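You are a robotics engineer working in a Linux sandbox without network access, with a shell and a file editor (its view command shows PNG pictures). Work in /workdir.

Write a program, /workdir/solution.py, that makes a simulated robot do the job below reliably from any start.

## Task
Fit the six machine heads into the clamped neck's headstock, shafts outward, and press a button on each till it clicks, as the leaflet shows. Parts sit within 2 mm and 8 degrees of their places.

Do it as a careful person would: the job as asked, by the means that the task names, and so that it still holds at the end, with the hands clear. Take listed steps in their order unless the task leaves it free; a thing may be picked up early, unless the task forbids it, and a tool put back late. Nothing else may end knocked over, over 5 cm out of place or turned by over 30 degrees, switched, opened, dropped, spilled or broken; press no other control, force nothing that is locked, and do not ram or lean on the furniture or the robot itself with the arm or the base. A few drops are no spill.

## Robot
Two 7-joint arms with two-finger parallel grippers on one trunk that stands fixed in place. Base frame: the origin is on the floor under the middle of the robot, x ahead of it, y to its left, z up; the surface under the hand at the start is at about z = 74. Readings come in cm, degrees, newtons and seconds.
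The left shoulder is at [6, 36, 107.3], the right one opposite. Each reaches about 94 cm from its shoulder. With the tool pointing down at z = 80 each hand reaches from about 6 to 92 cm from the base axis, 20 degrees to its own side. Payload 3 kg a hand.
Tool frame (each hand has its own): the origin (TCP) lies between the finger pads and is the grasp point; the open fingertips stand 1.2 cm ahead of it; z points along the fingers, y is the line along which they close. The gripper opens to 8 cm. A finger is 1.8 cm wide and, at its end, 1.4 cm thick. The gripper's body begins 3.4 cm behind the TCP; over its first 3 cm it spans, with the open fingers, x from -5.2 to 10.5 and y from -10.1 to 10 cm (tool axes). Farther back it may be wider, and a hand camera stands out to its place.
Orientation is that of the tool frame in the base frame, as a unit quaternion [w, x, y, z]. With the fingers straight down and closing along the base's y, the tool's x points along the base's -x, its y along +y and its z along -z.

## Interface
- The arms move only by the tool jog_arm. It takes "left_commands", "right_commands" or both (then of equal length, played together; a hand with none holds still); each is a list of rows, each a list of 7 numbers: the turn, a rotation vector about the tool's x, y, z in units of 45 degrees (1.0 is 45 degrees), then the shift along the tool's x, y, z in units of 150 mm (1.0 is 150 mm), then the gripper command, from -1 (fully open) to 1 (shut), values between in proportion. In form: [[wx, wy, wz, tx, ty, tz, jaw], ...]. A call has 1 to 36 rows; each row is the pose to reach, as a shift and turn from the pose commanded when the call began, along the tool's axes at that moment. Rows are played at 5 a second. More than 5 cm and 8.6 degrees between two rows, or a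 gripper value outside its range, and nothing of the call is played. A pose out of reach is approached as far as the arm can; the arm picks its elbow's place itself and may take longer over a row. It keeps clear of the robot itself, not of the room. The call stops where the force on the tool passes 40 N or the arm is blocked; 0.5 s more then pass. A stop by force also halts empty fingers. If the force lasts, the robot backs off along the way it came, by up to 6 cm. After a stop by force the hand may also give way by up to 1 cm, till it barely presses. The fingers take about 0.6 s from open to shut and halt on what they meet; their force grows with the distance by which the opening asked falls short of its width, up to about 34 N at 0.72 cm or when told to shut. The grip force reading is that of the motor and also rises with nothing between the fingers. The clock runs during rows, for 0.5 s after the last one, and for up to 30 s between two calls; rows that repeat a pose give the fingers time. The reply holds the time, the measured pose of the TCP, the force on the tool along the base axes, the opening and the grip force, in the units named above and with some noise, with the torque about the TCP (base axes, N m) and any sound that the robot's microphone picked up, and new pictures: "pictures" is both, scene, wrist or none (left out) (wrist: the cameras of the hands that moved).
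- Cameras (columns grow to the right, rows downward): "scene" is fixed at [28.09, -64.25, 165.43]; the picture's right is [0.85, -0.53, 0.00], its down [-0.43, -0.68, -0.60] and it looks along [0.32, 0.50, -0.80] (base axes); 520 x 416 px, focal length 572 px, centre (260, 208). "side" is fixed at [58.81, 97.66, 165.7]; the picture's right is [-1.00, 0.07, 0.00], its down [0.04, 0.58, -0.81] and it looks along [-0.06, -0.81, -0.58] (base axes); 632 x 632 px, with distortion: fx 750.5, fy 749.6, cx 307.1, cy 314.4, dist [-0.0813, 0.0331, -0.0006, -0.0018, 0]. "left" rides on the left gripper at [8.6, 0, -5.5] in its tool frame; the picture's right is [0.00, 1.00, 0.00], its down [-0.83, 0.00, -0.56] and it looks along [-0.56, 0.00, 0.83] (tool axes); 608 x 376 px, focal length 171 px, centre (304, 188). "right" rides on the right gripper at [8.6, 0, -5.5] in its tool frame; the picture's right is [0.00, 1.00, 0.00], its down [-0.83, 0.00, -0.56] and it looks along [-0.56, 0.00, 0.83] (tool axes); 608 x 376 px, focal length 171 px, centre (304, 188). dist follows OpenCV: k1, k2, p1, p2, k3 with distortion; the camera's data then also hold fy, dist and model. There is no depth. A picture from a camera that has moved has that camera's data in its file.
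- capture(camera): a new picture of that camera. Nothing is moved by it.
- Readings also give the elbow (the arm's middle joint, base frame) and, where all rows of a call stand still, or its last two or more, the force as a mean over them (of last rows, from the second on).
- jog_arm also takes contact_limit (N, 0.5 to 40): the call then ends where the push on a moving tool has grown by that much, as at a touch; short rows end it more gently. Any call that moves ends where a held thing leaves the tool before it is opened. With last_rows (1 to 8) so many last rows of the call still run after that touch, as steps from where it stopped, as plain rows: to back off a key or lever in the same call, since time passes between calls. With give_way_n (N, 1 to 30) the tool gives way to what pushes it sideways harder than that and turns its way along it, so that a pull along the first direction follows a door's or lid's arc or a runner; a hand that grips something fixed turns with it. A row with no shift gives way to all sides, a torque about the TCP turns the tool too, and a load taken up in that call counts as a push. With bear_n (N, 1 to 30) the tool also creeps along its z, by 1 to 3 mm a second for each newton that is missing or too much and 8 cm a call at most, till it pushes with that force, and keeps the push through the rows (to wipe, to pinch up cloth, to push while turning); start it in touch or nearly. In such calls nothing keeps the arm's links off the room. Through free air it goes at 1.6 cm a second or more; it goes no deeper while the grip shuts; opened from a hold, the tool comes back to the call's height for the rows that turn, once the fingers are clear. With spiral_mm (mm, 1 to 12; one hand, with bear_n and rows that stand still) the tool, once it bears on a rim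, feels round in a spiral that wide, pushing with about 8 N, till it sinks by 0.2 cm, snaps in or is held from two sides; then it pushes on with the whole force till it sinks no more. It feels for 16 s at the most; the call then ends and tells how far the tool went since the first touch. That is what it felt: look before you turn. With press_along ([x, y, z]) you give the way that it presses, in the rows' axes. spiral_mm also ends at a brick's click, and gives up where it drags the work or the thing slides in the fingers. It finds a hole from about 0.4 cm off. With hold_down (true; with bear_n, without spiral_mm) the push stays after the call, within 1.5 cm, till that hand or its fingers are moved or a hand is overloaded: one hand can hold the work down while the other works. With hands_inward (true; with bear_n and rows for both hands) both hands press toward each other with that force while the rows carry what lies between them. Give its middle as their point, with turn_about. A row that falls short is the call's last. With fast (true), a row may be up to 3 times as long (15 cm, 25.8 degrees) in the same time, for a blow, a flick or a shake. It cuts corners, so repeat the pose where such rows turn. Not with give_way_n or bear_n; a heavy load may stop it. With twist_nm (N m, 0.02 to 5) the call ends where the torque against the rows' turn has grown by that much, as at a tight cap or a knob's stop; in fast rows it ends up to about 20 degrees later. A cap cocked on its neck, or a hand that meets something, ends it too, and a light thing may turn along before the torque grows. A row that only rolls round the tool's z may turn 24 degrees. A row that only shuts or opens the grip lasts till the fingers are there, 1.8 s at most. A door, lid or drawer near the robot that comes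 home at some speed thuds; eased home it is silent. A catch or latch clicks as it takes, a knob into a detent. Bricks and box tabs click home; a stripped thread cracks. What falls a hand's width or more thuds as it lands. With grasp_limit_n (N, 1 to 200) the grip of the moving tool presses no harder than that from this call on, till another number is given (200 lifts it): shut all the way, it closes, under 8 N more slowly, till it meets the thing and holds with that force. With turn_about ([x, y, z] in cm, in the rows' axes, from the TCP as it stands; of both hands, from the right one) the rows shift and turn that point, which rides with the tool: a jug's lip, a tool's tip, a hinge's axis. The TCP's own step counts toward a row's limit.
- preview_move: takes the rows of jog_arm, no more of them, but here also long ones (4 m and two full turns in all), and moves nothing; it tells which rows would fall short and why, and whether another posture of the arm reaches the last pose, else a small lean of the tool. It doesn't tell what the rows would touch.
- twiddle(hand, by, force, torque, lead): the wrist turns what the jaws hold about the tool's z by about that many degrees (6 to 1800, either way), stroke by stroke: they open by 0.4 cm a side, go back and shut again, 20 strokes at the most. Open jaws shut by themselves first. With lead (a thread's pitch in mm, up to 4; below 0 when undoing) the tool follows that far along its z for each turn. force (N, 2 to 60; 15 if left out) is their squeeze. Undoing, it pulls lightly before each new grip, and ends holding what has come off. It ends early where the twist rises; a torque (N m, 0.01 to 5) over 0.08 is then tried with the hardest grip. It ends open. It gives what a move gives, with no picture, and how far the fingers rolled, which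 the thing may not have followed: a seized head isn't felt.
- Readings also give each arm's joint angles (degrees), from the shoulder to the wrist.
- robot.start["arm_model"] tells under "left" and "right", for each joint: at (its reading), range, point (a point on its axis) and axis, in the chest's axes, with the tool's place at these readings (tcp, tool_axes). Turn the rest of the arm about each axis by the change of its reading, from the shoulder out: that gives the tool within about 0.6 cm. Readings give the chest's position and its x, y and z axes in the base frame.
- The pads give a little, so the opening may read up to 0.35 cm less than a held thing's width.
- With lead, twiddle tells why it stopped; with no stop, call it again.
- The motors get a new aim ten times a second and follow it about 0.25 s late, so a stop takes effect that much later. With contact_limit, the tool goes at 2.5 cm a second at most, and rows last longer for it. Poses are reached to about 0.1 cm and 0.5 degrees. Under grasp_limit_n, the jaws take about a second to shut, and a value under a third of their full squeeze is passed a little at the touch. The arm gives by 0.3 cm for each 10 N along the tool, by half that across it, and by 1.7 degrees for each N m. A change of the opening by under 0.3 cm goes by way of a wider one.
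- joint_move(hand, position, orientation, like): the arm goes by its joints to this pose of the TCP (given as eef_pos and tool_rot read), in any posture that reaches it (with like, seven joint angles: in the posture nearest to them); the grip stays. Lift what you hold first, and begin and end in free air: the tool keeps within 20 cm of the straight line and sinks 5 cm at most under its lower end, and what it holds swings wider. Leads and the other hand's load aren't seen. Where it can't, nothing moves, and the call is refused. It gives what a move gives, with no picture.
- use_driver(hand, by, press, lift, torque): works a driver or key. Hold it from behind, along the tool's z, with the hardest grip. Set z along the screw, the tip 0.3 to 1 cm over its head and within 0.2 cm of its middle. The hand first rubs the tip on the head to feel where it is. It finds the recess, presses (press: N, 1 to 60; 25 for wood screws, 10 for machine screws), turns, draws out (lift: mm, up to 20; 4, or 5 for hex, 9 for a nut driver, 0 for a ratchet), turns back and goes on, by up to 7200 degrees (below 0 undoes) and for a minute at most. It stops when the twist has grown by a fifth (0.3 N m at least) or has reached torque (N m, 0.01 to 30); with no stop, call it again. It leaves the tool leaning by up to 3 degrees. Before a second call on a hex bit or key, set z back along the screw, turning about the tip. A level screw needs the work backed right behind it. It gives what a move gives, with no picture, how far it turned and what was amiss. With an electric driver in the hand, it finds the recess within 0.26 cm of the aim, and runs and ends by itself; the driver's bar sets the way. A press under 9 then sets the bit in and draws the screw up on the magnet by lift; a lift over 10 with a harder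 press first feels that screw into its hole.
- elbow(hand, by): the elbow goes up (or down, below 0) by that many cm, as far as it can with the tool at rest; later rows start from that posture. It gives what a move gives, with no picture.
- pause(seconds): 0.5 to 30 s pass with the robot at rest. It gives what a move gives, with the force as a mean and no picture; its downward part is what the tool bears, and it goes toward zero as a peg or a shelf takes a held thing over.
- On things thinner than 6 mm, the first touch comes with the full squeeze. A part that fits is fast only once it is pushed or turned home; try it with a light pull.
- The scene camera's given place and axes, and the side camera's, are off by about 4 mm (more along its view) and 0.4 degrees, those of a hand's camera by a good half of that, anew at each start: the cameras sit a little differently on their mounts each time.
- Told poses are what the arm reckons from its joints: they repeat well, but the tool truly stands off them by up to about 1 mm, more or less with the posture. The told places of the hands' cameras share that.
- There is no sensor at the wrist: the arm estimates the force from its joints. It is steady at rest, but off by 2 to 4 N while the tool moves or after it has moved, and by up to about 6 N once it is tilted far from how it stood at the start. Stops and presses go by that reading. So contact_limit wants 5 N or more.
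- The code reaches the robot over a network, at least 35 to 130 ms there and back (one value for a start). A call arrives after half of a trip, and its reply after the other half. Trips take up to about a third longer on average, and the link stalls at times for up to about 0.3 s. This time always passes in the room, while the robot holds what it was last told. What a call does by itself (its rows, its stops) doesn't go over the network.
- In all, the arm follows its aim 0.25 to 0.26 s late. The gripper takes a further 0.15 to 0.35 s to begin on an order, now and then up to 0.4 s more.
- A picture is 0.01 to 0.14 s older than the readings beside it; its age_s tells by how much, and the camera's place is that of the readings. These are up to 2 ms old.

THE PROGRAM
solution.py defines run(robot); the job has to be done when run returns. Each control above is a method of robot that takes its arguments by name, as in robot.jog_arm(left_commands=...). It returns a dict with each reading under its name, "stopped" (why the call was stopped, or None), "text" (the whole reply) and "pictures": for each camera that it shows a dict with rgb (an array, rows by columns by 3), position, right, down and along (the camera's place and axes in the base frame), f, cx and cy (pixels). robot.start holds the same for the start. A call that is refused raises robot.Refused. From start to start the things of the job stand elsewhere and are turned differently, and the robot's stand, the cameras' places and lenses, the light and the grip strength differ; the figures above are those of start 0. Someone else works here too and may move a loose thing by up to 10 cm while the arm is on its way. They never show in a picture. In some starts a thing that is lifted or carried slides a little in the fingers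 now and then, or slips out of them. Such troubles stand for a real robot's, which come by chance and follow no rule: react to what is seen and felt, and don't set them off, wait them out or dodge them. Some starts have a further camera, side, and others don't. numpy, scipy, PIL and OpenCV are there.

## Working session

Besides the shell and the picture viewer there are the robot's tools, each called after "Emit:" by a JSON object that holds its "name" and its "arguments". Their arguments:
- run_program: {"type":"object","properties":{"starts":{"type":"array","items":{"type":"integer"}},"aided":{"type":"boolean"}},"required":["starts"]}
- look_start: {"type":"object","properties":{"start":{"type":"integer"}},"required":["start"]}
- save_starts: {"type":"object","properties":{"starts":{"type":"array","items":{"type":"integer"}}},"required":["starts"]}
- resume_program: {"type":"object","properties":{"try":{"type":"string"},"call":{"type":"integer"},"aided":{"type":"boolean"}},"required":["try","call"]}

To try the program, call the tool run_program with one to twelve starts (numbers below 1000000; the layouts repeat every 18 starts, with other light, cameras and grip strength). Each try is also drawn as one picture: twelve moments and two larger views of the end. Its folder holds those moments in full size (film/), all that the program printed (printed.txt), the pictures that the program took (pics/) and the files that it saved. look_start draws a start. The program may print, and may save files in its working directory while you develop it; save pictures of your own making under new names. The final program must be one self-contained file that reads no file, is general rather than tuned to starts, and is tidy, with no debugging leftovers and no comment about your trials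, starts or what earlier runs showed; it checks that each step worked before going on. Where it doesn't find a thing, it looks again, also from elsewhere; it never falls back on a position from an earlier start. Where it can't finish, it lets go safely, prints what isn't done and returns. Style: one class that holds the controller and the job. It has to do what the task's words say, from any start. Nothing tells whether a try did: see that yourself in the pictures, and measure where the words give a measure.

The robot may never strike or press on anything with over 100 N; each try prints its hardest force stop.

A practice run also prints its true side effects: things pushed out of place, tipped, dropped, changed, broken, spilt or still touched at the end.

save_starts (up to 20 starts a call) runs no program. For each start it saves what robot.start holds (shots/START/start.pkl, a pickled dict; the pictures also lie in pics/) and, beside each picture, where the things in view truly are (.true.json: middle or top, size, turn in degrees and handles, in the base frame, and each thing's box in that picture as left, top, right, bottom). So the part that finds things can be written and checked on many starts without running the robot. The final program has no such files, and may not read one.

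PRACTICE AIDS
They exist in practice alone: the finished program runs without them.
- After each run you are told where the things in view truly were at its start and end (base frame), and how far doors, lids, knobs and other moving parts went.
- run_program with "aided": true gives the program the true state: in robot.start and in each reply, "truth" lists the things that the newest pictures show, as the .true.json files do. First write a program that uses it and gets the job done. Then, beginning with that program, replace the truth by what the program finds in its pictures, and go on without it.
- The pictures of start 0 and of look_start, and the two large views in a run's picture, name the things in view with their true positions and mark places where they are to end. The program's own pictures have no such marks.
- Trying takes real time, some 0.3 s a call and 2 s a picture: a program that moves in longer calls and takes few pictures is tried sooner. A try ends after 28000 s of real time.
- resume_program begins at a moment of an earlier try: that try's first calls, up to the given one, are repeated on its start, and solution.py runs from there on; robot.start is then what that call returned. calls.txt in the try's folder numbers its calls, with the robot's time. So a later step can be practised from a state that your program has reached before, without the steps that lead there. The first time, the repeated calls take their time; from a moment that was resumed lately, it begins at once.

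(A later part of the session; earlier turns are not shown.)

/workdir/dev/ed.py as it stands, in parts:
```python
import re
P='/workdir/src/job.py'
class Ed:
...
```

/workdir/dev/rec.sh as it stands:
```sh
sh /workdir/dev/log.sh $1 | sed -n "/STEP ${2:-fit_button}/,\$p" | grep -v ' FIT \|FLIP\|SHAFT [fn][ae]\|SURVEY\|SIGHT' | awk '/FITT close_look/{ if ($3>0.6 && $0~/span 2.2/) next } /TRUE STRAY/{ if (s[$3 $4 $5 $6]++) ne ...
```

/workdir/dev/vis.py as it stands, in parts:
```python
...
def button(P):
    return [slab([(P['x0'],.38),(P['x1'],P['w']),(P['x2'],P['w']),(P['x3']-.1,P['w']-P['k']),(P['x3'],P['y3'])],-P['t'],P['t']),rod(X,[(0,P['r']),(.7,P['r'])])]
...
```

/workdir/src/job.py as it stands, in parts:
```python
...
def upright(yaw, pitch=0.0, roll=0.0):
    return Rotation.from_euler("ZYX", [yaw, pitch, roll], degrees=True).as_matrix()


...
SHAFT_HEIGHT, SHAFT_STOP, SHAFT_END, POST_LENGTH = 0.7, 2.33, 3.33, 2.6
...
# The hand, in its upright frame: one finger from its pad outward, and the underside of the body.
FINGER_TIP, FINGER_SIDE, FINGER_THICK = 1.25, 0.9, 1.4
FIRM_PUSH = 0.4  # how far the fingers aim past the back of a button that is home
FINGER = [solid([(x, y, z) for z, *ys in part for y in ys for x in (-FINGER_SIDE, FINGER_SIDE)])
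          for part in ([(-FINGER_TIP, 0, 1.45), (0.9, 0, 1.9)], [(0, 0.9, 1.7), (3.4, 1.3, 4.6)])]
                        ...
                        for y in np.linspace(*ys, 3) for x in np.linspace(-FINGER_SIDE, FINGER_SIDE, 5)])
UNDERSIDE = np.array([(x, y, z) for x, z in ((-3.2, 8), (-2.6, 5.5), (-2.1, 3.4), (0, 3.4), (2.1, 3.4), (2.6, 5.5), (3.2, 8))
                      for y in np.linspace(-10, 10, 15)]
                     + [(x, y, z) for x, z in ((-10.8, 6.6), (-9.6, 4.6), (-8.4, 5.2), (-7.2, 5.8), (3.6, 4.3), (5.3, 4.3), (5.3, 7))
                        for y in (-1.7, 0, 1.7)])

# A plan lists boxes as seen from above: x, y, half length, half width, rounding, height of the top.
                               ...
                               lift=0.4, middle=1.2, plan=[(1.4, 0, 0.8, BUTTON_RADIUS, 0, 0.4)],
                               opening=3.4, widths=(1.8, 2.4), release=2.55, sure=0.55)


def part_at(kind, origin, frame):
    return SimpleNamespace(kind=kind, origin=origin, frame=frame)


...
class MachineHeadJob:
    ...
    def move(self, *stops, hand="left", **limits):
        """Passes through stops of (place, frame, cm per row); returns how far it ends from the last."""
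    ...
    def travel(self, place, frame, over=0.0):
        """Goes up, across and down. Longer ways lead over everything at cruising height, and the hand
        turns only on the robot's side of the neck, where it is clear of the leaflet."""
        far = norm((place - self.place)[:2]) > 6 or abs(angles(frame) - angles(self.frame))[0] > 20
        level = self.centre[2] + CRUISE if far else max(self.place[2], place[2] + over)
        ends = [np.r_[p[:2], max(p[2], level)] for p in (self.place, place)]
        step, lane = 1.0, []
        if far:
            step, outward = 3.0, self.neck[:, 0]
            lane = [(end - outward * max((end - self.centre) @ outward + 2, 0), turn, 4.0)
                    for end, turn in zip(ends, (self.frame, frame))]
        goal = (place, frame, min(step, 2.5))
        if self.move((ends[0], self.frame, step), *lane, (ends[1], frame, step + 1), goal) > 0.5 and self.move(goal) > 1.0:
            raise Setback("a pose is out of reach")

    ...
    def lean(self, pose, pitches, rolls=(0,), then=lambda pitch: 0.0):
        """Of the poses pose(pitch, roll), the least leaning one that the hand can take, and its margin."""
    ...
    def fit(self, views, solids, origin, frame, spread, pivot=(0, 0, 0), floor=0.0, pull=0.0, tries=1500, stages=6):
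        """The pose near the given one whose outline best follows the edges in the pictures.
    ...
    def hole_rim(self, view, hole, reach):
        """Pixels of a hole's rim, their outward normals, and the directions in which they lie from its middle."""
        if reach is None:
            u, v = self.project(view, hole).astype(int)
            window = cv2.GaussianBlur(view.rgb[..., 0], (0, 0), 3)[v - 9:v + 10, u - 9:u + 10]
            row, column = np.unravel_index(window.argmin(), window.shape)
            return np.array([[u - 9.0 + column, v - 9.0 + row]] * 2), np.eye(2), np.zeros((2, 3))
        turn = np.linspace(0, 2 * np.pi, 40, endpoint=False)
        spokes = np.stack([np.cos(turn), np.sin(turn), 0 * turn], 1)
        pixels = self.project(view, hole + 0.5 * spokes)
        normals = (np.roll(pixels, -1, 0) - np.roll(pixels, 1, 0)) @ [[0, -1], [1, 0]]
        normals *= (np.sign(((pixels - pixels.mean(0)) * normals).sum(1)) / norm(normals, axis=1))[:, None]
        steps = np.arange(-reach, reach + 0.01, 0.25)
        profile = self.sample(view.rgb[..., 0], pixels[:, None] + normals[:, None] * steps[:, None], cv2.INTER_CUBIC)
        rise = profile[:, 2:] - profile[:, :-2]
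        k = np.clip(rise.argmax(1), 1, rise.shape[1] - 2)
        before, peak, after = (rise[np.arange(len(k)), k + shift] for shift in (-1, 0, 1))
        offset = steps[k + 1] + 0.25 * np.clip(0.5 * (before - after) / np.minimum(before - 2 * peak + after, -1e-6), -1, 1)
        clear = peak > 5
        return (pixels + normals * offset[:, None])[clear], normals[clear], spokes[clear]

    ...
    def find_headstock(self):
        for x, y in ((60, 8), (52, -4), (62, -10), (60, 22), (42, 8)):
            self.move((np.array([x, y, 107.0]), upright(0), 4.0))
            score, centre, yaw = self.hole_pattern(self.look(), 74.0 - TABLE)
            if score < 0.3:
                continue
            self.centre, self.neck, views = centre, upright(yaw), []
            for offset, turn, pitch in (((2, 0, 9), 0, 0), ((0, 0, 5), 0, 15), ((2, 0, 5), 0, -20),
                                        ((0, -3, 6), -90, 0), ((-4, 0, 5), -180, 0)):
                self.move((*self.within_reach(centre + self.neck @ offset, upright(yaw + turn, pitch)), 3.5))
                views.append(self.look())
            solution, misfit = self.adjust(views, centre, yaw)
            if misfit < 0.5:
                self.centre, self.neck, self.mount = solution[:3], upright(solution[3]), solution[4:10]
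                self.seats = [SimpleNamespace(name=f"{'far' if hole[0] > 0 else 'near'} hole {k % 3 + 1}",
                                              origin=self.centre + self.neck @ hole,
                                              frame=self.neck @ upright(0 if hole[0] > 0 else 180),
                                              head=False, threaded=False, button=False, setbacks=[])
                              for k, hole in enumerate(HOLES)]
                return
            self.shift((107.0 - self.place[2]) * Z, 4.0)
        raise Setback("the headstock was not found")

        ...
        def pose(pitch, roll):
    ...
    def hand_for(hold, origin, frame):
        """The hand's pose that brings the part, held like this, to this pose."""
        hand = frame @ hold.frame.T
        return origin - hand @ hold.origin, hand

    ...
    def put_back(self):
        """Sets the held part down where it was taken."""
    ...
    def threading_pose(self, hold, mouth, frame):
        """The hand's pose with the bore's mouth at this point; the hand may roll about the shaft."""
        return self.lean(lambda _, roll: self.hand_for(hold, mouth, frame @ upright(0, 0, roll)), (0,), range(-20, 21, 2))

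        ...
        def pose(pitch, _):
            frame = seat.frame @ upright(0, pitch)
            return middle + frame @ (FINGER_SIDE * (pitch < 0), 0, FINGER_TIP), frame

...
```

```bash
cd /workdir && sed -n 520,1017p src/job.py
```

```text
                merit = np.sum(np.where(misses < 1.1, 1 - 0.2 * misses, 0))
                if merit > best[0]:
                    yaw = np.degrees(np.arctan2(along[1], along[0])) + 90 * kind.across
                    best = (merit, [s for s, miss in zip(spots, misses) if miss < 1.1],
                            kind.yaw + (yaw - kind.yaw + 90) % 180 - 90)
        return best[1:]

    def sightings(self, x, y, height=21):
        """Looks down from both sides of a place; where small pale things are, with their heights."""
        level, views = self.centre[2] + GROOVED_BLOCK, []
        station, _ = self.within_reach(self.centre + self.neck @ (min(x, 3), y - height / 4, height), self.neck)
        for side in (height / 2, 0):
            self.travel(station + side * self.neck[:, 1], self.neck)
            views.append(self.look())
        base, found = views[1].eye - views[0].eye, []
        for first, second in product(*(self.pale_spots(view, level) for view in views)):
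            parallax = (first - second) @ base / (base @ base)
            if norm(first - second - parallax * base) < 0.9 and parallax > -0.5:
                found.append((first + parallax * views[0].eye) / (1 + parallax))
        self.overviews = views + self.overviews[:6]
        return [spot for spot in found if norm(spot - self.centre) < 45 and TABLE - 1 < spot[2] - self.centre[2] < 4]

    def survey(self, kind):
        """Looks over the table for the block that holds these parts, and lists them."""
        wanted = sum(not getattr(seat, kind.name) for seat in self.seats)
        floor, best = self.centre[2] + kind.floor, ([], kind.yaw)
        self.stock[kind.name] = []
        for x, y in ((-6, 22), (-16, 22), (4, 18), (-6, 34), (-18, 6)):
            spots = [spot for spot in self.sightings(x + 6 * (kind is BUTTONS), y)
                     if abs(spot[2] - floor - kind.lift - kind.glint) < 1.3]
            best = max(best, self.rack(kind, spots), key=lambda rack: len(rack[0]))
            if len(best[0]) >= wanted:
                break
        spots, frame = [spot + floor * Z for spot in best[0]], upright(best[1])
        if len(spots) >= 5 or spots and kind.name not in self.blocks:
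            local = np.array(spots) @ frame
            self.blocks[kind.name] = part_at(kind, frame @ (local.min(0) + local.max(0)) / 2, frame)
        if kind.name not in self.blocks:
            raise Setback(f"the block with the {kind.name}s was not found")
        self.stock[kind.name] = [part_at(kind, spot + frame @ (-kind.middle, 0, kind.lift), frame)
                                 for spot in sorted(spots, key=lambda spot: norm(spot - self.shoulder))]

    def grasp_pose(self, part, seat, shallow=0.0):
        """The hand's pose for taking a part, with a lean that also suits the seat, and its margin."""
        kind, yaw = part.kind, angles(part.frame)[0]

        def pose(pitch, roll):
            frame, up = upright(yaw, pitch, roll), upright(yaw, 0, roll)[:, 2]
            if kind is HEADS:
                place = part.origin + 0.7 * part.frame[:, 2] + 0.75 * frame[:, 2]
            elif kind is BUTTONS:
                foot = part.origin + part.frame @ (BUTTON_MIDDLE, 0, -BUTTON_RADIUS)
                place = foot + (1.52 + shallow) * up + 0.6 * frame[:, 2]
            else:
                place = part.origin + BUTTON_MIDDLE * part.frame[:, 0] + 0.9 * frame[:, 2]
            short = part.origin[2] - kind.lift + 0.2 + self.finger_drop(frame, kind.opening) - place[2]
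            return place + max(short, 0) * up, frame

        def at_seat(pitch):
            hold = self.hold_on(part, *pose(pitch, 0))
            if kind is HEADS:
                return self.margin(*self.hand_for(hold, seat.origin, seat.frame))
            return self.threading_pose(hold, seat.origin + seat.frame @ (SHAFT_END + 0.5, 0, SHAFT_HEIGHT), seat.frame)[2]

        return self.lean(pose, range(-18, 22, 3), range(-12, 13, 2) if kind is BUTTONS else (0,), at_seat)

    @staticmethod
    def hold_on(part, place, frame):
        """The part's pose in the hand's frame once the fingers have squared it up."""
        return SimpleNamespace(kind=part.kind, source=part, origin=(part.origin - place) @ frame * (1, 0, 1),
                               frame=upright(0, angles(part.frame)[1] - angles(frame)[1]))

    @staticmethod
    def hand_for(hold, origin, frame):
        """The hand's pose that brings the part, held like this, to this pose."""
        hand = frame @ hold.frame.T
        return origin - hand @ hold.origin, hand

    def close_look(self, guess, seat):
        """Measures a listed part's pose from beside and above it."""
        kind = guess.kind
        options = dict(pivot=kind.middle * X, floor=guess.origin[2] - kind.lift)
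        for _ in range(3):
            place, frame, _ = self.grasp_pose(guess, seat)
            aside = np.copysign(7, (self.shoulder - place) @ frame[:, 1]) * upright(angles(frame)[0])[:, 1]
            self.opening = kind.opening
            self.travel(place + aside + 6.5 * Z, frame)
            views = [self.look()]
            self.move((place + 4.5 * Z, frame, 2.5))
            views.append(self.look())
            for yaws in ((0, 180), range(-168, 180, 24))[kind is FLAT_BUTTONS:]:
                part = self.fit_turned(views, kind.solids, guess.origin, guess.frame, yaws, (1.3, 1.3, 0, 0, 0, 12),
                                       tries=2500, **options)
                if part.score > kind.sure:
                    break
            else:
                break
            if (part.frame.T @ guess.frame)[0, 0] > 0.97:
                part = self.fit(views[1:], kind.solids, part.origin, part.frame, (0.2, 0.2, 0, 0, 0, 4), **options)
                return part_at(kind, part.origin, part.frame)
            guess = part_at(kind, part.origin, part.frame)
        raise Setback(f"the {kind.name} is no longer where it was")

    def fetch(self, kind, seat):
        """Picks up the part that was lost, or else the next one from its block; False if none can be had."""
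        if self.held:
            self.put_back()
        if self.lost_at is None and not self.stock[kind.name]:
            self.survey(kind)
        if self.lost_at is not None or not self.stock[kind.name]:
            self.retrieve(kind, seat)
        if self.held or not self.stock[kind.name]:
            return bool(self.held)
        part = self.stock[kind.name].pop(0)
        try:
            part = self.close_look(part, seat)
            if part.kind is BUTTONS and self.grasp_pose(part, seat)[2] < -0.5:
                part = self.draw_nearer(part, seat)
            self.grasp(part, seat)
        except Setback:
            if part.kind is FLAT_BUTTONS:
                self.lost_at = part.origin
            else:
                self.stock[kind.name] = []
            raise
        self.emptied.append(part.origin)
        self.shift((3.2 if kind is HEADS else 1.5) * Z, 0.8)
        return True

    def draw_nearer(self, button, seat):
        """Slides a button that is hard to reach along its groove, to where one was taken before."""
        for place in self.emptied:
            ahead, aside, _ = (place - button.origin) @ button.frame
            if 2 < abs(ahead) < 6.5 and abs(aside) < 1:
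                self.grasp(button, seat, shallow=0.8)
                self.shift(ahead * button.frame[:, 0] + 0.1 * Z, 0.3)
                self.let_go(3.0)
                button.origin = button.origin + ahead * button.frame[:, 0]
                return self.close_look(button, seat)
        return button

    def grasp(self, part, seat, shallow=0.0):
        self.pinch(*self.grasp_pose(part, seat, shallow)[:2], part.kind.widths)
        self.held = self.hold_on(part, self.place, self.frame)

    def pinch(self, place, frame, widths):
        """Comes down to this pose and shuts the fingers on something of about that width."""
        opening = self.opening
        self.settle(place + 1.9 * Z, frame, 0.12)
        if self.move((place, frame, 0.4), contact_limit=9) > 0.25:
            raise Setback("the fingers met something on their way down")
        if not widths[0] < self.set_fingers(0) < widths[1]:
            self.set_fingers(opening)
            raise Setback("the fingers missed the part")

    def let_go(self, rise):
        self.set_fingers(max(self.held.kind.release, self.reply["left_opening"] + 0.4))
        self.shift(rise * Z)

    def put_back(self):
        """Sets the held part down where it was taken."""
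        source = self.held.source
        place, frame = self.hand_for(self.held, source.origin + 0.1 * Z, source.frame)
        place[2] = max(place[2], source.origin[2] - source.kind.lift + 0.2 + self.finger_drop(frame, 2.6))
        self.travel(place + 4 * Z, frame)
        self.move((place, frame, 0.3), contact_limit=6)
        self.let_go(3.0)
        self.stock[source.kind.name].insert(0, source)

    # ------------------------------------------------------------------ parts that have fallen

    def retrieve(self, kind, seat):
        """Picks up a fallen head, or lays a fallen button ready and lists it."""
        part = self.find_stray(kind, self.centre if self.lost_at is None else self.lost_at)
        if part is None:
            print(f"{seat.name}: no fallen {kind.name} can be had")
        elif kind is BUTTONS:
            self.seize(part)
            self.lay_flat()
        elif part.frame[2, 2] > 0.8:
            self.opening = HEADS.opening
            place, frame, _ = self.grasp_pose(part, seat)
            self.travel(place + 3 * Z, frame)
            self.grasp(part, seat)
            self.shift(3.2 * Z, 0.8)
        else:
            raise Setback("a head has fallen over")
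        self.lost_at = None

    def find_stray(self, kind, near):
        """Searches the table and the headstock for a part that is neither fitted nor listed."""
        x, y, _ = (near - self.centre) @ self.neck
        passed, self.opening = list(self.centre + BOARD_SCREWS @ self.neck.T), 2.2
        for station in ((x + 4, y), (3, 0, 9), (-8, 0), (3, 24), (-12, 24), (-6, -16), (-18, 8)):
            for spot in sorted(self.sightings(*station), key=lambda spot: norm(spot - near)):
                resting = self.headroom(spot[None], 1.0) < 2.6
                fresh = all(norm(spot - other) > 0.9 for other in passed)
                if resting and fresh and self.slack(spot, self.neck) > -8 and sum(
                        norm(spot - other) < 1.2 for other in self.examined) < 2:
                    passed.append(spot)
                    self.examined.append(spot)
                    if part := self.examine(kind, spot):
                        return part
        return None

    def examine(self, kind, spot):
        """Looks closely at a pale spot; the part that lies there, whichever way up, or None."""
        views = []
        for offset in ((3, 7, 0), (7, 0, 0), (3, -7, 0)):
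            place = np.r_[spot[:2], max(spot[2] + 5, self.centre[2] + 3.5)] + self.neck @ offset
            self.travel(*self.within_reach(place, self.neck))
            views.append(self.look())
        solids, pivot = (HEAD, np.array([0.5, 0, 0.3])) if kind is HEADS else (BUTTON, kind.middle * X)
        frames = [upright(180 * yaw, np.degrees(np.arcsin(pitch)), 180 * roll)
                  for yaw, pitch, roll in SAMPLES[:600 if kind is HEADS else 300, :3]]
        found = [self.fit(views, solids, spot - frame @ pivot, frame, (0.8, 0.8, 0.8, 0, 0, 0), pivot, tries=600, stages=1)
                 for frame in frames]
        for keep, shift, turn in ((30, 0.3, 20), (10, 0.15, 12), (4, 0.08, 5)):
            found = [self.fit(views, solids, part.origin, part.frame, np.repeat([shift, turn], 3), pivot, tries=600)
                     for part in sorted(found, key=lambda part: -part.merit)[:keep]]
        best = max(found, key=lambda part: part.merit)
        return part_at(kind, best.origin, best.frame) if best.score > (0.4 if kind is HEADS else 0.56) else None

    def seize(self, button):
        """Grips a button by any two opposite faces, from where the hand has the most room."""
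        middle, options = button.origin + BUTTON_MIDDLE * button.frame[:, 0], []
        corners = button.origin + BUTTON_CORNERS @ button.frame.T
        axes = [axis for axis in button.frame.T if abs(axis[2]) < 0.6]
        for axis, skew, pitch, offset in product(axes, (0, 20, -20, 180, 200, 160), range(-28, 50, 7), (0, 0.5, -0.5)):
            frame = upright(np.degrees(np.arctan2(-axis[0], axis[1])) + skew, pitch)
            span = (corners - middle) @ frame[:, 1]
            opening = np.ptp(span) + 0.7
            place = (middle + frame @ (-0.01 * pitch, (span.min() + span.max()) / 2, 0.8)
                     + offset * np.cross(frame[:, 1], Z))
            fingers = place + np.vstack([(FINGER_SKIN + opening / 2 * Y) * (1, side, 1) for side in (1, -1)]) @ frame.T
            body = self.headroom(place + UNDERSIDE @ frame.T, 0.4) - 0.3
            room, ample = (min(self.headroom(fingers, gap) - 0.15, body, 0.5) for gap in (0.1, 0.6))
            place = place - room * Z
            if room > -0.45 and self.slack(place, frame) > -1 and self.clear_of_leaflet(place, frame):
                merit = (room + 0.5 * (ample > room - 0.1) - 0.008 * abs(pitch) - 0.3 * (skew % 180 > 0) - 0.5 * abs(offset)
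                         - abs(axis[2]) - 0.2 * abs(axis @ button.frame[:, 0]))
                options.append((merit, place, frame, opening))
        if not options:
            raise Setback("a button lies where the hand cannot get at it")
        _, place, frame, self.opening = max(options, key=lambda option: option[0])
        above = np.r_[place[:2], max(place[2] + 3, self.centre[2] + 4)]
        self.travel(above, frame)
        if self.move((place + 1.9 * Z, frame, 0.5), contact_limit=9) > 0.4:
            raise Setback("the hand met something on its way down")
        self.pinch(place, frame, (0.5, 2.8))
        self.held = SimpleNamespace(kind=BUTTONS, source=button, origin=(button.origin - self.place) @ self.frame,
                                    frame=self.frame.T @ button.frame)
        self.move((above, frame, 0.8))

    def lay_flat(self):
        """Sets the held button down on the emptied drilled block, and tips it over if it stands."""
        block = self.blocks["head"]
        clearing, along = block.origin - 0.5 * block.frame[:, 0], block.frame[:, 1]
        thin = self.held.frame[:, 1]
        frame = block.frame @ upright((np.degrees(np.arctan2(thin[0], thin[1])) + 90) % 180 - 90)
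        corners = (self.held.origin + BUTTON_CORNERS @ self.held.frame.T) @ frame.T
        place = clearing - (corners.min(0) + corners.max(0)) / 2 * (1, 1, 0) + max(0.1 - corners[:, 2].min(), 1.45) * Z
        heading = frame @ self.held.frame[:, 0]
        self.travel(place + 2.5 * Z, frame)
        self.move((place, frame, 0.3), contact_limit=6)
        self.set_fingers(self.reply["left_opening"] + 1.5)
        self.shift(2.5 * Z)
        self.opening = 0
        self.move(*[(clearing + ahead * along + (FINGER_TIP + height) * Z, block.frame, step)
                    for ahead, height, step in ((-3.2, 3.0, 1.0), (-3.2, 1.8, 0.6), (-0.4, 1.8, 0.3), (-0.4, 3.0, 0.6))])
        frame = upright(np.degrees(np.arctan2(heading[1], heading[0])))
        origin = clearing + 0.7 * along + frame @ (-FLAT_BUTTONS.middle, 0, FLAT_BUTTONS.lift)
        self.stock["button"].insert(0, part_at(FLAT_BUTTONS, origin, frame))
        self.examined = []

    # ------------------------------------------------------------------ heads

    def head_in_hand(self):
        """Measures how the head lies in the fingers now: it may have turned, tipped or slid down."""
        origin, frame = self.place + self.frame @ self.held.origin, self.frame @ self.held.frame
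        head = self.fit_turned([self.look()], HEAD, origin - 0.3 * frame[:, 2], frame, (-24, -12, 0, 12, 24),
                               (0.25, 0, 0.8, 0, 12, 8), SHAFT_HEIGHT * Z, pull=0.05 * np.r_[X, 0, 0, 0])
        if head.score > 0.25:
            self.held.origin, self.held.frame = (head.origin - self.place) @ self.frame, self.frame.T @ head.frame

    def head_in_seat(self, seat):
        """Looks at a seat from above, and again from aside if that shows nothing; the head in it, or None."""
        for _ in range(2):
            head = self.fit_turned([self.look()], HEAD_TOP, seat.origin, seat.frame, (-30, -15, 0, 15, 30),
                                   (0.6, 0.3, 0, 0, 0, 9), tries=800)
            if head.score > 0.35:
                return head
            self.shift(self.neck @ (0, 4, 1.5), 2.0)
        return None

    def insert_head(self, seat):
        """Brings the held head down into its hole and lets go; tries beside it if the post meets the wood."""
        self.travel(*self.hand_for(self.held, seat.origin + (POST_LENGTH + 1.6) * Z, seat.frame))
        for shift in (0, 0.25, -0.25, 0.5, -0.5):
            self.head_in_hand()
            aim = seat.origin + shift * seat.frame[:, 0]
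            self.settle(*self.hand_for(self.held, aim + (POST_LENGTH + 0.4) * Z, seat.frame), 0.08)
            place, frame = self.hand_for(self.held, aim + 0.1 * Z, seat.frame)
            place[2] = max(place[2], aim[2] + 0.15 + self.finger_drop(frame, HEADS.release))
            self.move((place, frame, 0.25), contact_limit=8)
            if self.place[2] - place[2] < 1.2:
                return self.let_go(3.0)
            self.shift(1.5 * Z)
        raise Setback("the post does not enter the hole")

    def true_head(self, seat):
        """Checks that the head is down and points straight out, and turns it till it does."""
        for _ in range(4):
            head = self.head_in_seat(seat)
            seat.head = head is not None
            if head is None:
                self.lost_at = seat.origin
                raise Setback("no head is seen in the hole")
            yaw = angles(seat.frame.T @ head.frame)[0]
            if abs(yaw) < 1.5 and norm(head.origin - seat.origin) < 0.25:
                return
            place, frame, _ = self.grasp_pose(part_at(HEADS, seat.origin, seat.frame), seat)
            frame = upright(np.clip(yaw, -10, 10)) @ frame
            self.pinch(place, frame, HEADS.widths)
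            self.move((place, upright(-yaw) @ frame, 0.4))
            self.set_fingers(HEADS.release)
            self.shift(3.0 * Z)

    def fit_head(self, seat):
        if not seat.head:
            if not self.fetch(HEADS, seat):
                return
            self.insert_head(seat)
        self.true_head(seat)

    # ------------------------------------------------------------------ buttons

    def threading_pose(self, hold, mouth, frame):
        """The hand's pose with the bore's mouth at this point; the hand may roll about the shaft."""
        return self.lean(lambda _, roll: self.hand_for(hold, mouth, frame @ upright(0, 0, roll)), (0,), range(-20, 21, 2))

    def mouth_in_hand(self, view):
        """Where the held button's mouth is now: the button may have slid down in the fingers."""
        expected, up = self.place + self.frame @ self.held.origin, self.frame[:, 2]
        button = self.fit([view], self.held.kind.solids, expected - 0.3 * up, self.frame @ self.held.frame,
                          (0.3, 0.15, 0.6, 0, 6, 0), BUTTON_MIDDLE * X, pull=0.1 * np.r_[X, 0, 0, 0])
        slide = (expected - button.origin) @ up
        if slide > 0.22:
            self.held.origin, expected = self.held.origin - slide * Z, expected - slide * up
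        return self.nearest_in_line(view, button.origin, expected)

    def thread_button(self, seat):
        """Slides the held button most of the way on to the shaft and lets go."""
        along = seat.frame[:, 0]
        tip = seat.origin + seat.frame @ (SHAFT_END, 0, SHAFT_HEIGHT)
        place, frame, _ = self.threading_pose(self.held, tip + 0.6 * along, seat.frame)
        self.travel(place + 2.5 * Z, frame)
        if self.move((place, frame, 0.5), contact_limit=8) > 0.4:
            raise Setback("something is in the way in front of the shaft")
        for lift in (0, 0.1, -0.1, 0.2, -0.2, 0.3, -0.3):
            self.settle(place, frame, 0.15)
            view = self.look()
            head = self.fit([view], HEAD_TOP, seat.origin, seat.frame, (0.3, 0.2, 0, 0, 0, 7))
            if head.score < 0.28:
                seat.head, self.lost_at = False, seat.origin
                raise Setback("the head is not seen in its place")
            aim = self.nearest_in_line(view, head.origin + head.frame @ (SHAFT_END, 0, SHAFT_HEIGHT), tip)
            touch = self.place + aim - self.mouth_in_hand(view) + lift * Z
            self.settle(touch + 0.25 * along, frame, 0.04)
            self.move((touch - 0.82 * along, frame, 0.1), contact_limit=5)
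            if (touch - self.place) @ along > 0.5:
                seat.threaded = True
                if self.clicked:
                    self.shift(0.25 * along, 0.1)
                return self.let_go(2.2)
            self.shift(0.7 * along, 0.3)
            place = self.hand_for(self.held, tip + 0.6 * along, frame @ self.held.frame)[0]
        raise Setback("the button does not go on to the shaft")

    def level_button(self, seat):
        """Rolls the loose button flat with the shut fingertips."""
        middle = seat.origin + seat.frame @ (SHAFT_STOP + 0.3 + BUTTON_MIDDLE, 0, SHAFT_HEIGHT + 0.25)

        def pose(pitch, _):
            frame = seat.frame @ upright(0, pitch)
            return middle + frame @ (FINGER_SIDE * (pitch < 0), 0, FINGER_TIP), frame

        place, frame, _ = self.lean(pose, range(0, -22, -3))
        across = self.neck[:, 1]
        self.opening = 0
        self.travel(place + 2.3 * across + 1.5 * Z, frame)
        self.move(*[(place + side * across + height * Z, frame, step) for side, height, step in
                    ((2.3, 0.5, 0.4), (1.4, 0.5, 0.3), (0.8, 0.35, 0.15), (0.4, 0.25, 0.15), (0, 0.15, 0.15),
                     (0, -0.05, 0.08), (0, -0.05, 1.0), (0, 0.8, 0.3))])

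    def pressing_pose(self, seat):
        """The hand's pose with its shut fingers against the back of a button that is home."""
        back = seat.origin + seat.frame @ (SHAFT_STOP + BUTTON_LENGTH, 0, SHAFT_HEIGHT + 0.3)

        def pose(pitch, roll):
            frame = seat.frame @ upright(0, pitch, roll)
            return back + frame @ (FINGER_SIDE, 0, FINGER_TIP - 0.8), frame

        return self.lean(pose, range(0, -22, -3), range(-20, 21, 2))[:2]

    def inspect_button(self, seat):
        """How far the seat's button is from the middle line and from level; feels for it if no picture shows it."""
        place, frame = self.pressing_pose(seat)
        self.opening = 0
        for offset in ((1.0, 0, 1.2), (0.5, 2.5, 2.0), (0.5, -2.5, 2.0)):
            self.travel(place + seat.frame @ offset, frame, over=1.0)
            view = self.look()
            head = self.fit([view], HEAD_TOP[:-1], seat.origin, seat.frame, (0.3, 0.2, 0, 0, 0, 8))
            home = head.origin + head.frame @ (SHAFT_STOP, 0, SHAFT_HEIGHT)
            button = max((self.fit([view], BUTTON[:2], home + 0.3 * head.frame[:, 0], head.frame @ upright(0, 0, roll),
                                   (0.5, 0.08, 0.08, 16, 4, 4), tries=800) for roll in range(0, 180, 30)),
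                         key=lambda found: found.merit)
            if button.score > 0.48:
                middle = button.origin + BUTTON_MIDDLE * button.frame[:, 0]
                return (middle - head.origin) @ seat.frame[:, 1], angles(button.frame)[2] % 180 - 90
        self.push_button(seat, FIRM_PUSH)
        return (SHAFT_STOP + BUTTON_MIDDLE) * head.frame[:, 0] @ seat.frame[:, 1], 0.0

    def push_button(self, seat, depth, sideways=0.0):
        """Presses on the button's back, and may drag it sideways. A firm push that meets nothing tells of its loss."""
        along, across, _ = seat.frame.T
        place, frame = self.pressing_pose(seat)
        self.travel(place + along, frame)
        self.settle(place + 0.7 * along, frame, 0.08)
        self.move((place - depth * along, frame, 0.12), (place - depth * along + sideways * across, frame, 0.06),
                  contact_limit=25)
        short = (self.place - place) @ along + depth
        self.move((place + along, frame, 0.4), contact_limit=25)
        if depth >= FIRM_PUSH and short < 0.15:
            seat.threaded = seat.button = False
            self.lost_at = seat.origin + 5 * along
            raise Setback("the button is not on the shaft")

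    def fit_button(self, seat):
        """Sees to it that the seat's button is on, level and clicked home, and that it points straight out."""
        if not seat.head:
            self.fit_head(seat)
        self.clicked, depth, levellings = seat.button, 0.15, 0
        if not seat.threaded:
            if not seat.head or not self.fetch(BUTTONS, seat):
                return
            self.thread_button(seat)
            self.level_button(seat)
        for tolerance in np.linspace(0.11 if seat.button else 0.07, 0.15, 10):
            aside, roll = self.inspect_button(seat)
            if abs(roll) > 7 and levellings < 3:
                self.level_button(seat)
                levellings += 1
            elif not self.clicked:
                self.push_button(seat, depth)
                depth = min(depth + 0.15, FIRM_PUSH)
            elif abs(aside) > tolerance:
                self.push_button(seat, 0.12, -1.2 * aside)  # the head has play in its hole and swings along
            elif abs(roll) <= 7:
                return
            seat.button = self.clicked
        raise Setback("the button does not sit straight" if self.clicked else "the button did not click")

    # ------------------------------------------------------------------ the job

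    def attempt(self, step, seat):
        """Repeats a step till it works, or till there have been too many setbacks at this seat."""
        while len(seat.setbacks) < 7:
            try:
                return step(seat)
            except Setback as setback:
                seat.setbacks.append(setback)
                print(f"{seat.name}: {setback}")
                with suppress(Setback):
                    self.shift(np.clip(self.centre[2] + CRUISE - self.place[2], 0, 4) * Z, contact_limit=20)

    def run(self):
        try:
            self.move((np.array([24.0, -46.0, 113.0]), upright(0), 4.0), hand="right")
            self.find_headstock()
            self.survey(HEADS)
            self.survey(BUTTONS)
            for step in (self.fit_head, self.fit_button, self.fit_button):  # the last round checks the work
                for seat in self.seats:
                    self.attempt(step, seat)
            if self.held:
                self.put_back()
            self.travel(self.centre + self.neck @ (-15, 15, 25), self.neck)
        except Setback as setback:
            print(f"Stopped: {setback}.")
        undone = [f"the {name} at {seat.name}" for seat in self.seats for name in ("head", "button")
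                  if not getattr(seat, name) or len(seat.setbacks) == 7]
        print("All six heads and buttons are fitted." if self.seats and not undone else
              f"Not done: {', '.join(undone) or 'all heads and buttons'}.")


def run(robot):
    MachineHeadJob(robot).run()
```

```bash
cd /workdir && cat dev/hooks.py dev/build.sh dev/sum.sh; awk '{ if (length($0) > 120) print FILENAME": "FNR": "length($0) }' src/job.py; python -m pyflakes src/job.py 2>&1 | head
```

```text
# ======================= dev hooks =======================
import pickle as _pk, sys as _sys, time as _time, traceback as _tb
np.set_printoptions(precision=2, suppress=True, linewidth=200)
class Dev(MachineHeadJob):
    n = 0; truth = None; calls = 0; quiet = False; scores = []
    def take(self, reply):
        if reply.get('truth'): self.truth = reply['truth']
        return super().take(reply)
    def who(self):
        f = _sys._getframe(2); names = []
        while f and len(names) < 2:
            if f.f_code.co_name not in ('move', 'jog', 'look', 'w', '<genexpr>', 'fit', 'fit_turned'): names.append(f.f_code.co_name)
            f = f.f_back
        return '<'.join(names)
    def jog(self, rows, hand='left', **limits):
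        try: super().jog(rows, hand, **limits)
        finally:
            self.calls += 1
            r = self.reply
            extra = [l for l in r['text'].split('\n') if l and not l.startswith(('left_', 'right_', 'chest', 't:', 'left joints', 'right joints'))]
            print(f"  j{self.calls} t{r['t']:.0f} {self.who()} n{len(rows)}", self.place, angles(self.frame).round(1), 'F', np.round(r.get('left_mean force', r['left_force']), 1), 'op', r['left_opening'], r['left_finger_force'], r['stopped'] or '', extra or '')
            w = self.who()
            if any(k in w for k in ('thread_button', 'level_button', 'push_button')) and getattr(self, 'seat', None): print('      true', w.split('<')[0], self.near(self.seat, 'button'))
    def move(self, *stops, **kw):
        e = super().move(*stops, **kw)
        if kw.get('hand', 'left') == 'left': print('      miss', self.place - stops[-1][0])
        return e
    def look(self):
        cap = self.robot.capture; box = {}
        class R:
            Refused = self.robot.Refused
            def capture(_, **kw): box['r'] = cap(**kw); return box['r']
        real, self.robot = self.robot, R()
        try: v = super().look()
        finally: self.robot = real
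        self.calls += 1
        if box['r'].get('truth'): self.truth = box['r']['truth']
        self.n += 1; v.name = f'v{self.n:03d}_{self.who().split("<")[0]}'
        d = {k: x for k, x in vars(v).items() if k not in ('edges', 'sharp', 'wide', 'rgb')}
        d.update(seat=getattr(self, 'seat', None) and self.seat.name, known=[(p.kind.name, p.kind is FLAT_BUTTONS, p.origin, p.frame) for p in self.known_parts()], blocks={k: (b.origin, b.frame) for k, b in self.blocks.items()}, rgb=v.rgb.astype(np.uint8), truth=self.truth, held=self.held and SimpleNamespace(origin=self.held.origin, frame=self.held.frame, flat=self.held.kind is FLAT_BUTTONS), centre_=self.centre, neck=self.neck, mount=self.mount)
        _pk.dump(d, open(v.name + '.pkl', 'wb')); print('  LOOK', v.name, 'call', self.calls)
        return v
    def versus(self, solids, f):
        head = any(solids[0] is s for s in HEAD)
        if not self.truth: return ''
        c = f.origin + f.frame @ ((.89, 0, -.63) if head else (1.1, 0, 0))
        ts = [t for t in self.truth if ('head' if head else 'button') in t['name']]
        if not ts: return ''
        t = min(ts, key=lambda t: norm(t['centre'] - c))
        return f"| est-true {(c - t['centre']) @ upright(angles(f.frame)[0])} yaw {(angles(f.frame)[0] - t['yaw'] - 90 + 90) % 180 - 90:.0f} tilt {t['tilt']} span {t['foot_top_z'][1] - t['foot_top_z'][0]:.1f}"
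    def fit(self, view, solids, *a, **k):
        f = super().fit(view, solids, *a, **k)
        if self.quiet:
            if k.get('stages') == 1 or f.merit > self.best.merit or a[2][0] < self.best.sp: self.best = f; f.sp = a[2][0]
        elif solids[0] is BUTTON[0] and len(solids) == 2: self.scores.append(round(float(f.score), 2))
        elif _sys._getframe(1).f_code.co_name != '<genexpr>': print('  FIT', self.who(), f'{f.score:.2f}', f.change, self.versus(solids, f))
        return f
    def fit_turned(self, view, solids, *a, **k):
        f = super().fit_turned(view, solids, *a, **k)
        if len(view) == 2 and len(a[2]) == 2: print('  FLIP', [round(float(super(Dev, self).fit_turned(view, solids, a[0], a[1], (y,), *a[3:], **k).merit), 2) for y in a[2]])
        print('  FITT', self.who(), f'{f.score:.2f}', f.change, angles(f.frame).round(1), self.versus(solids, f))
        return f
    def inspect_button(self, seat):
        self.scores = []
        try: b = super().inspect_button(seat)
        except Setback: print('  SHAFT none', self.scores); raise
        print('  SHAFT', seat.name, [max(self.scores[i:i + 6]) for i in range(0, len(self.scores), 6)], np.round(b, 2), self.near(seat, 'button')); return b
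    def near(self, seat, name):
        ts = [t for t in self.truth or [] if name in t['name'] and norm(t['centre'] - seat.origin - seat.frame[:, 0] * (3.4 if name == 'button' else .9)) < 2.5]
        return [((t['centre'] - seat.origin) @ seat.frame, t['yaw'], t['tilt'], t['foot_top_z']) for t in ts]
    def hole_pattern(self, *a, **k):
        r = super().hole_pattern(*a, **k); print('HOLES', r); return r
    def adjust(self, *a):
        r = super().adjust(*a); print('NECK', r[0][:4], r[0][4:7], np.degrees(r[0][7:10]), r[0][10:], round(r[1], 2)); return r
    def sightings(self, *a):
        r = super().sightings(*a); print('SIGHT', [p.round(1).tolist() for p in r]); return r
    def survey(self, kind, *a):
        super().survey(kind, *a); b = self.blocks[kind.name]
        print('SURVEY', kind.name, 'block', b.origin, round(angles(b.frame)[0]), [p.origin[:2].round(1).tolist() for p in self.stock[kind.name]])
    def examine(self, kind, spot):
        print('EXAMINE', kind.name, (spot - self.centre) @ self.neck, 'call', self.calls); self.quiet = True
        try: r = super().examine(kind, spot)
        finally: self.quiet = False
        f = self.best; print('  STRAYFIT', r is not None, f'{f.score:.2f}', (f.origin - self.centre) @ self.neck, angles(f.frame).round(), self.versus(kind.solids, f)); return r
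    def seize(self, b):
        super().seize(b); print('  SEIZED', angles(self.frame).round(), self.reply['left_opening'])
    def attempt(self, step, seat, *a, **k):
        self.seat = seat; print('STEP', step.__name__, seat.name, 'call', self.calls); return super().attempt(step, seat, *a, **k)
def run(robot):
    job = Dev(robot)
    try: job.run()
    except Exception: print('CRASH', _tb.format_exc())
    print('END', [(int(s.head), int(s.button)) for s in job.seats], 't', job.reply['t'], 'cpu', round(_time.process_time()))
    print('\n' * 3000)
cd /workdir; cat src/job.py dev/hooks.py > solution.py; python3 -c "import solution"; rm -rf __pycache__
# per start: setbacks, end line, inspect scores
for d in /workdir/runs/$1; do echo "== ${d##*/}: $(grep -h '^far\|^near\|^Stopped\|^Not\|^END\|CRASH' $d/printed.txt | sed 's/\[(1, 1), (1, 1), (1, 1), (1, 1), (1, 1), (1, 1)\]/ok/' | tr '\n' ';' | cut -c1-600)"; done
src/job.py: 83: 125
src/job.py: 85: 133
src/job.py: 209: 123
src/job.py: 422: 124
src/job.py: 582: 122
src/job.py: 735: 123
src/job.py: 759: 124
src/job.py: 789: 121
src/job.py: 859: 122
python3.13: No module named pyflakes
```

```bash
cd /workdir/dev && cat ed.py && cp ../src/job.py job_ctx6.py && cat > /tmp/tidy.py <<'EOF'
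import sys
sys.path.insert(0, '/workdir/dev')
p = '/workdir/src/job.py'
s = open(p).read()
def sub(a, b):
    global s
    assert s.count(a) == 1, (s.count(a), a)
    s = s.replace(a, b)

sub('''FINGER_TIP, FINGER_SIDE, FINGER_THICK = 1.25, 0.9, 1.4
FIRM_PUSH = 0.4  # how far the fingers aim past the back of a button that is home
''', '''FINGER_TIP, FINGER_SIDE, FINGER_THICK = 1.25, 0.9, 1.4
''')
sub('''UNDERSIDE = np.array([(x, y, z) for x, z in ((-3.2, 8), (-2.6, 5.5), (-2.1, 3.4), (0, 3.4), (2.1, 3.4), (2.6, 5.5), (3.2, 8))
                      for y in np.linspace(-10, 10, 15)]
                     + [(x, y, z) for x, z in ((-10.8, 6.6), (-9.6, 4.6), (-8.4, 5.2), (-7.2, 5.8), (3.6, 4.3), (5.3, 4.3), (5.3, 7))
                        for y in (-1.7, 0, 1.7)])
''', '''BODY_PROFILE = [(-3.2, 8), (-2.6, 5.5), (-2.1, 3.4), (0, 3.4), (2.1, 3.4), (2.6, 5.5), (3.2, 8)]
CAMERA_PROFILE = [(-10.8, 6.6), (-9.6, 4.6), (-8.4, 5.2), (-7.2, 5.8), (3.6, 4.3), (5.3, 4.3), (5.3, 7)]
UNDERSIDE = np.array([(x, y, z) for x, z in BODY_PROFILE for y in np.linspace(-10, 10, 15)]
                     + [(x, y, z) for x, z in CAMERA_PROFILE for y in (-1.7, 0, 1.7)])
''')
sub('''                               opening=3.4, widths=(1.8, 2.4), release=2.55, sure=0.55)

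''', '''                               opening=3.4, widths=(1.8, 2.4), release=2.55, sure=0.55)

FIRM_PUSH = 0.4  # how far the fingers aim past the back of a button that is home
PATIENCE = 7  # setbacks at one seat before it is given up

''')
sub('''        if self.move((ends[0], self.frame, step), *lane, (ends[1], frame, step + 1), goal) > 0.5 and self.move(goal) > 1.0:
''', '''        miss = self.move((ends[0], self.frame, step), *lane, (ends[1], frame, step + 1), goal)
        if miss > 0.5 and self.move(goal) > 1.0:
''')
sub('''        offset = steps[k + 1] + 0.25 * np.clip(0.5 * (before - after) / np.minimum(before - 2 * peak + after, -1e-6), -1, 1)
''', '''        bend = np.minimum(before - 2 * peak + after, -1e-6)
        offset = steps[k + 1] + 0.25 * np.clip(0.5 * (before - after) / bend, -1, 1)
''')
sub('''            return self.threading_pose(hold, seat.origin + seat.frame @ (SHAFT_END + 0.5, 0, SHAFT_HEIGHT), seat.frame)[2]
''', '''            mouth = seat.origin + seat.frame @ (SHAFT_END + 0.5, 0, SHAFT_HEIGHT)
            return self.threading_pose(hold, mouth, seat.frame)[2]
''')
sub('''        found = [self.fit(views, solids, spot - frame @ pivot, frame, (0.8, 0.8, 0.8, 0, 0, 0), pivot, tries=600, stages=1)
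                 for frame in frames]
''', '''        found = [self.fit(views, solids, spot - frame @ pivot, frame, np.repeat([0.8, 0], 3), pivot,
                          tries=600, stages=1) for frame in frames]
''')
sub('''                merit = (room + 0.5 * (ample > room - 0.1) - 0.008 * abs(pitch) - 0.3 * (skew % 180 > 0) - 0.5 * abs(offset)
                         - abs(axis[2]) - 0.2 * abs(axis @ button.frame[:, 0]))
''', '''                merit = (room + 0.5 * (ample > room - 0.1) - 0.008 * abs(pitch) - 0.3 * (skew % 180 > 0)
                         - 0.5 * abs(offset) - abs(axis[2]) - 0.2 * abs(axis @ button.frame[:, 0]))
''')
sub('''        self.move(*[(clearing + ahead * along + (FINGER_TIP + height) * Z, block.frame, step)
                    for ahead, height, step in ((-3.2, 3.0, 1.0), (-3.2, 1.8, 0.6), (-0.4, 1.8, 0.3), (-0.4, 3.0, 0.6))])
''', '''        self.move(*[(clearing + ahead * along + (FINGER_TIP + height) * Z, block.frame, step) for ahead, height, step in
                    ((-3.2, 3.0, 1.0), (-3.2, 1.8, 0.6), (-0.4, 1.8, 0.3), (-0.4, 3.0, 0.6))])
''')
sub('''        return self.lean(lambda _, roll: self.hand_for(hold, mouth, frame @ upright(0, 0, roll)), (0,), range(-20, 21, 2))
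''', '''        def pose(_, roll):
            return self.hand_for(hold, mouth, frame @ upright(0, 0, roll))

        return self.lean(pose, (0,), range(-20, 21, 2))
''')
sub('''        while len(seat.setbacks) < 7:
''', '''        while seat.setbacks < PATIENCE:
''')
sub('''                seat.setbacks.append(setback)
''', '''                seat.setbacks += 1
''')
sub('button=False, setbacks=[])', 'button=False, setbacks=0)')
sub('''    def run(self):
        try:
''', '''    def withdraw(self):
        """Sets down whatever is still held, and takes the hand clear of the work."""
        if self.held:
            with suppress(Setback):
                self.put_back()
        with suppress(Setback):
            self.travel(self.centre + self.neck @ (-15, 15, 25), self.neck)

    def run(self):
        try:
''')
sub('''            if self.held:
                self.put_back()
            self.travel(self.centre + self.neck @ (-15, 15, 25), self.neck)
        except Setback as setback:
            print(f"Stopped: {setback}.")
        undone = [f"the {name} at {seat.name}" for seat in self.seats for name in ("head", "button")
                  if not getattr(seat, name) or len(seat.setbacks) == 7]
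''', '''        except Setback as setback:
            print(f"Stopped: {setback}.")
        if self.seats:
            self.withdraw()
        undone = [f"the {name} at {seat.name}" for seat in self.seats for name in ("head", "button")
                  if not getattr(seat, name) or seat.setbacks == PATIENCE]
''')
open(p, 'w').write(s)
EOF
python /tmp/tidy.py && cd /workdir && awk '{ if (length($0) > 120) print FILENAME": "FNR": "length($0) }' src/job.py; sh dev/build.sh; df -h /workdir | tail -1
```

```text
import re
P='/workdir/src/job.py'
class Ed:
    def __init__(s,p=P): s.p=p; s.s=open(p).read()
    def sub(s,a,b,n=1):
        assert s.s.count(a)==n,(a,s.s.count(a))
        s.s=s.s.replace(a,b)
    def between(s,a,b,new):
        i=s.s.index(a); j=s.s.index(b,i); s.s=s.s[:i]+new+s.s[j:]
    def save(s): open(s.p,'w').write(s.s)
/dev/vda        252G  7.2G   74G   9% /
```

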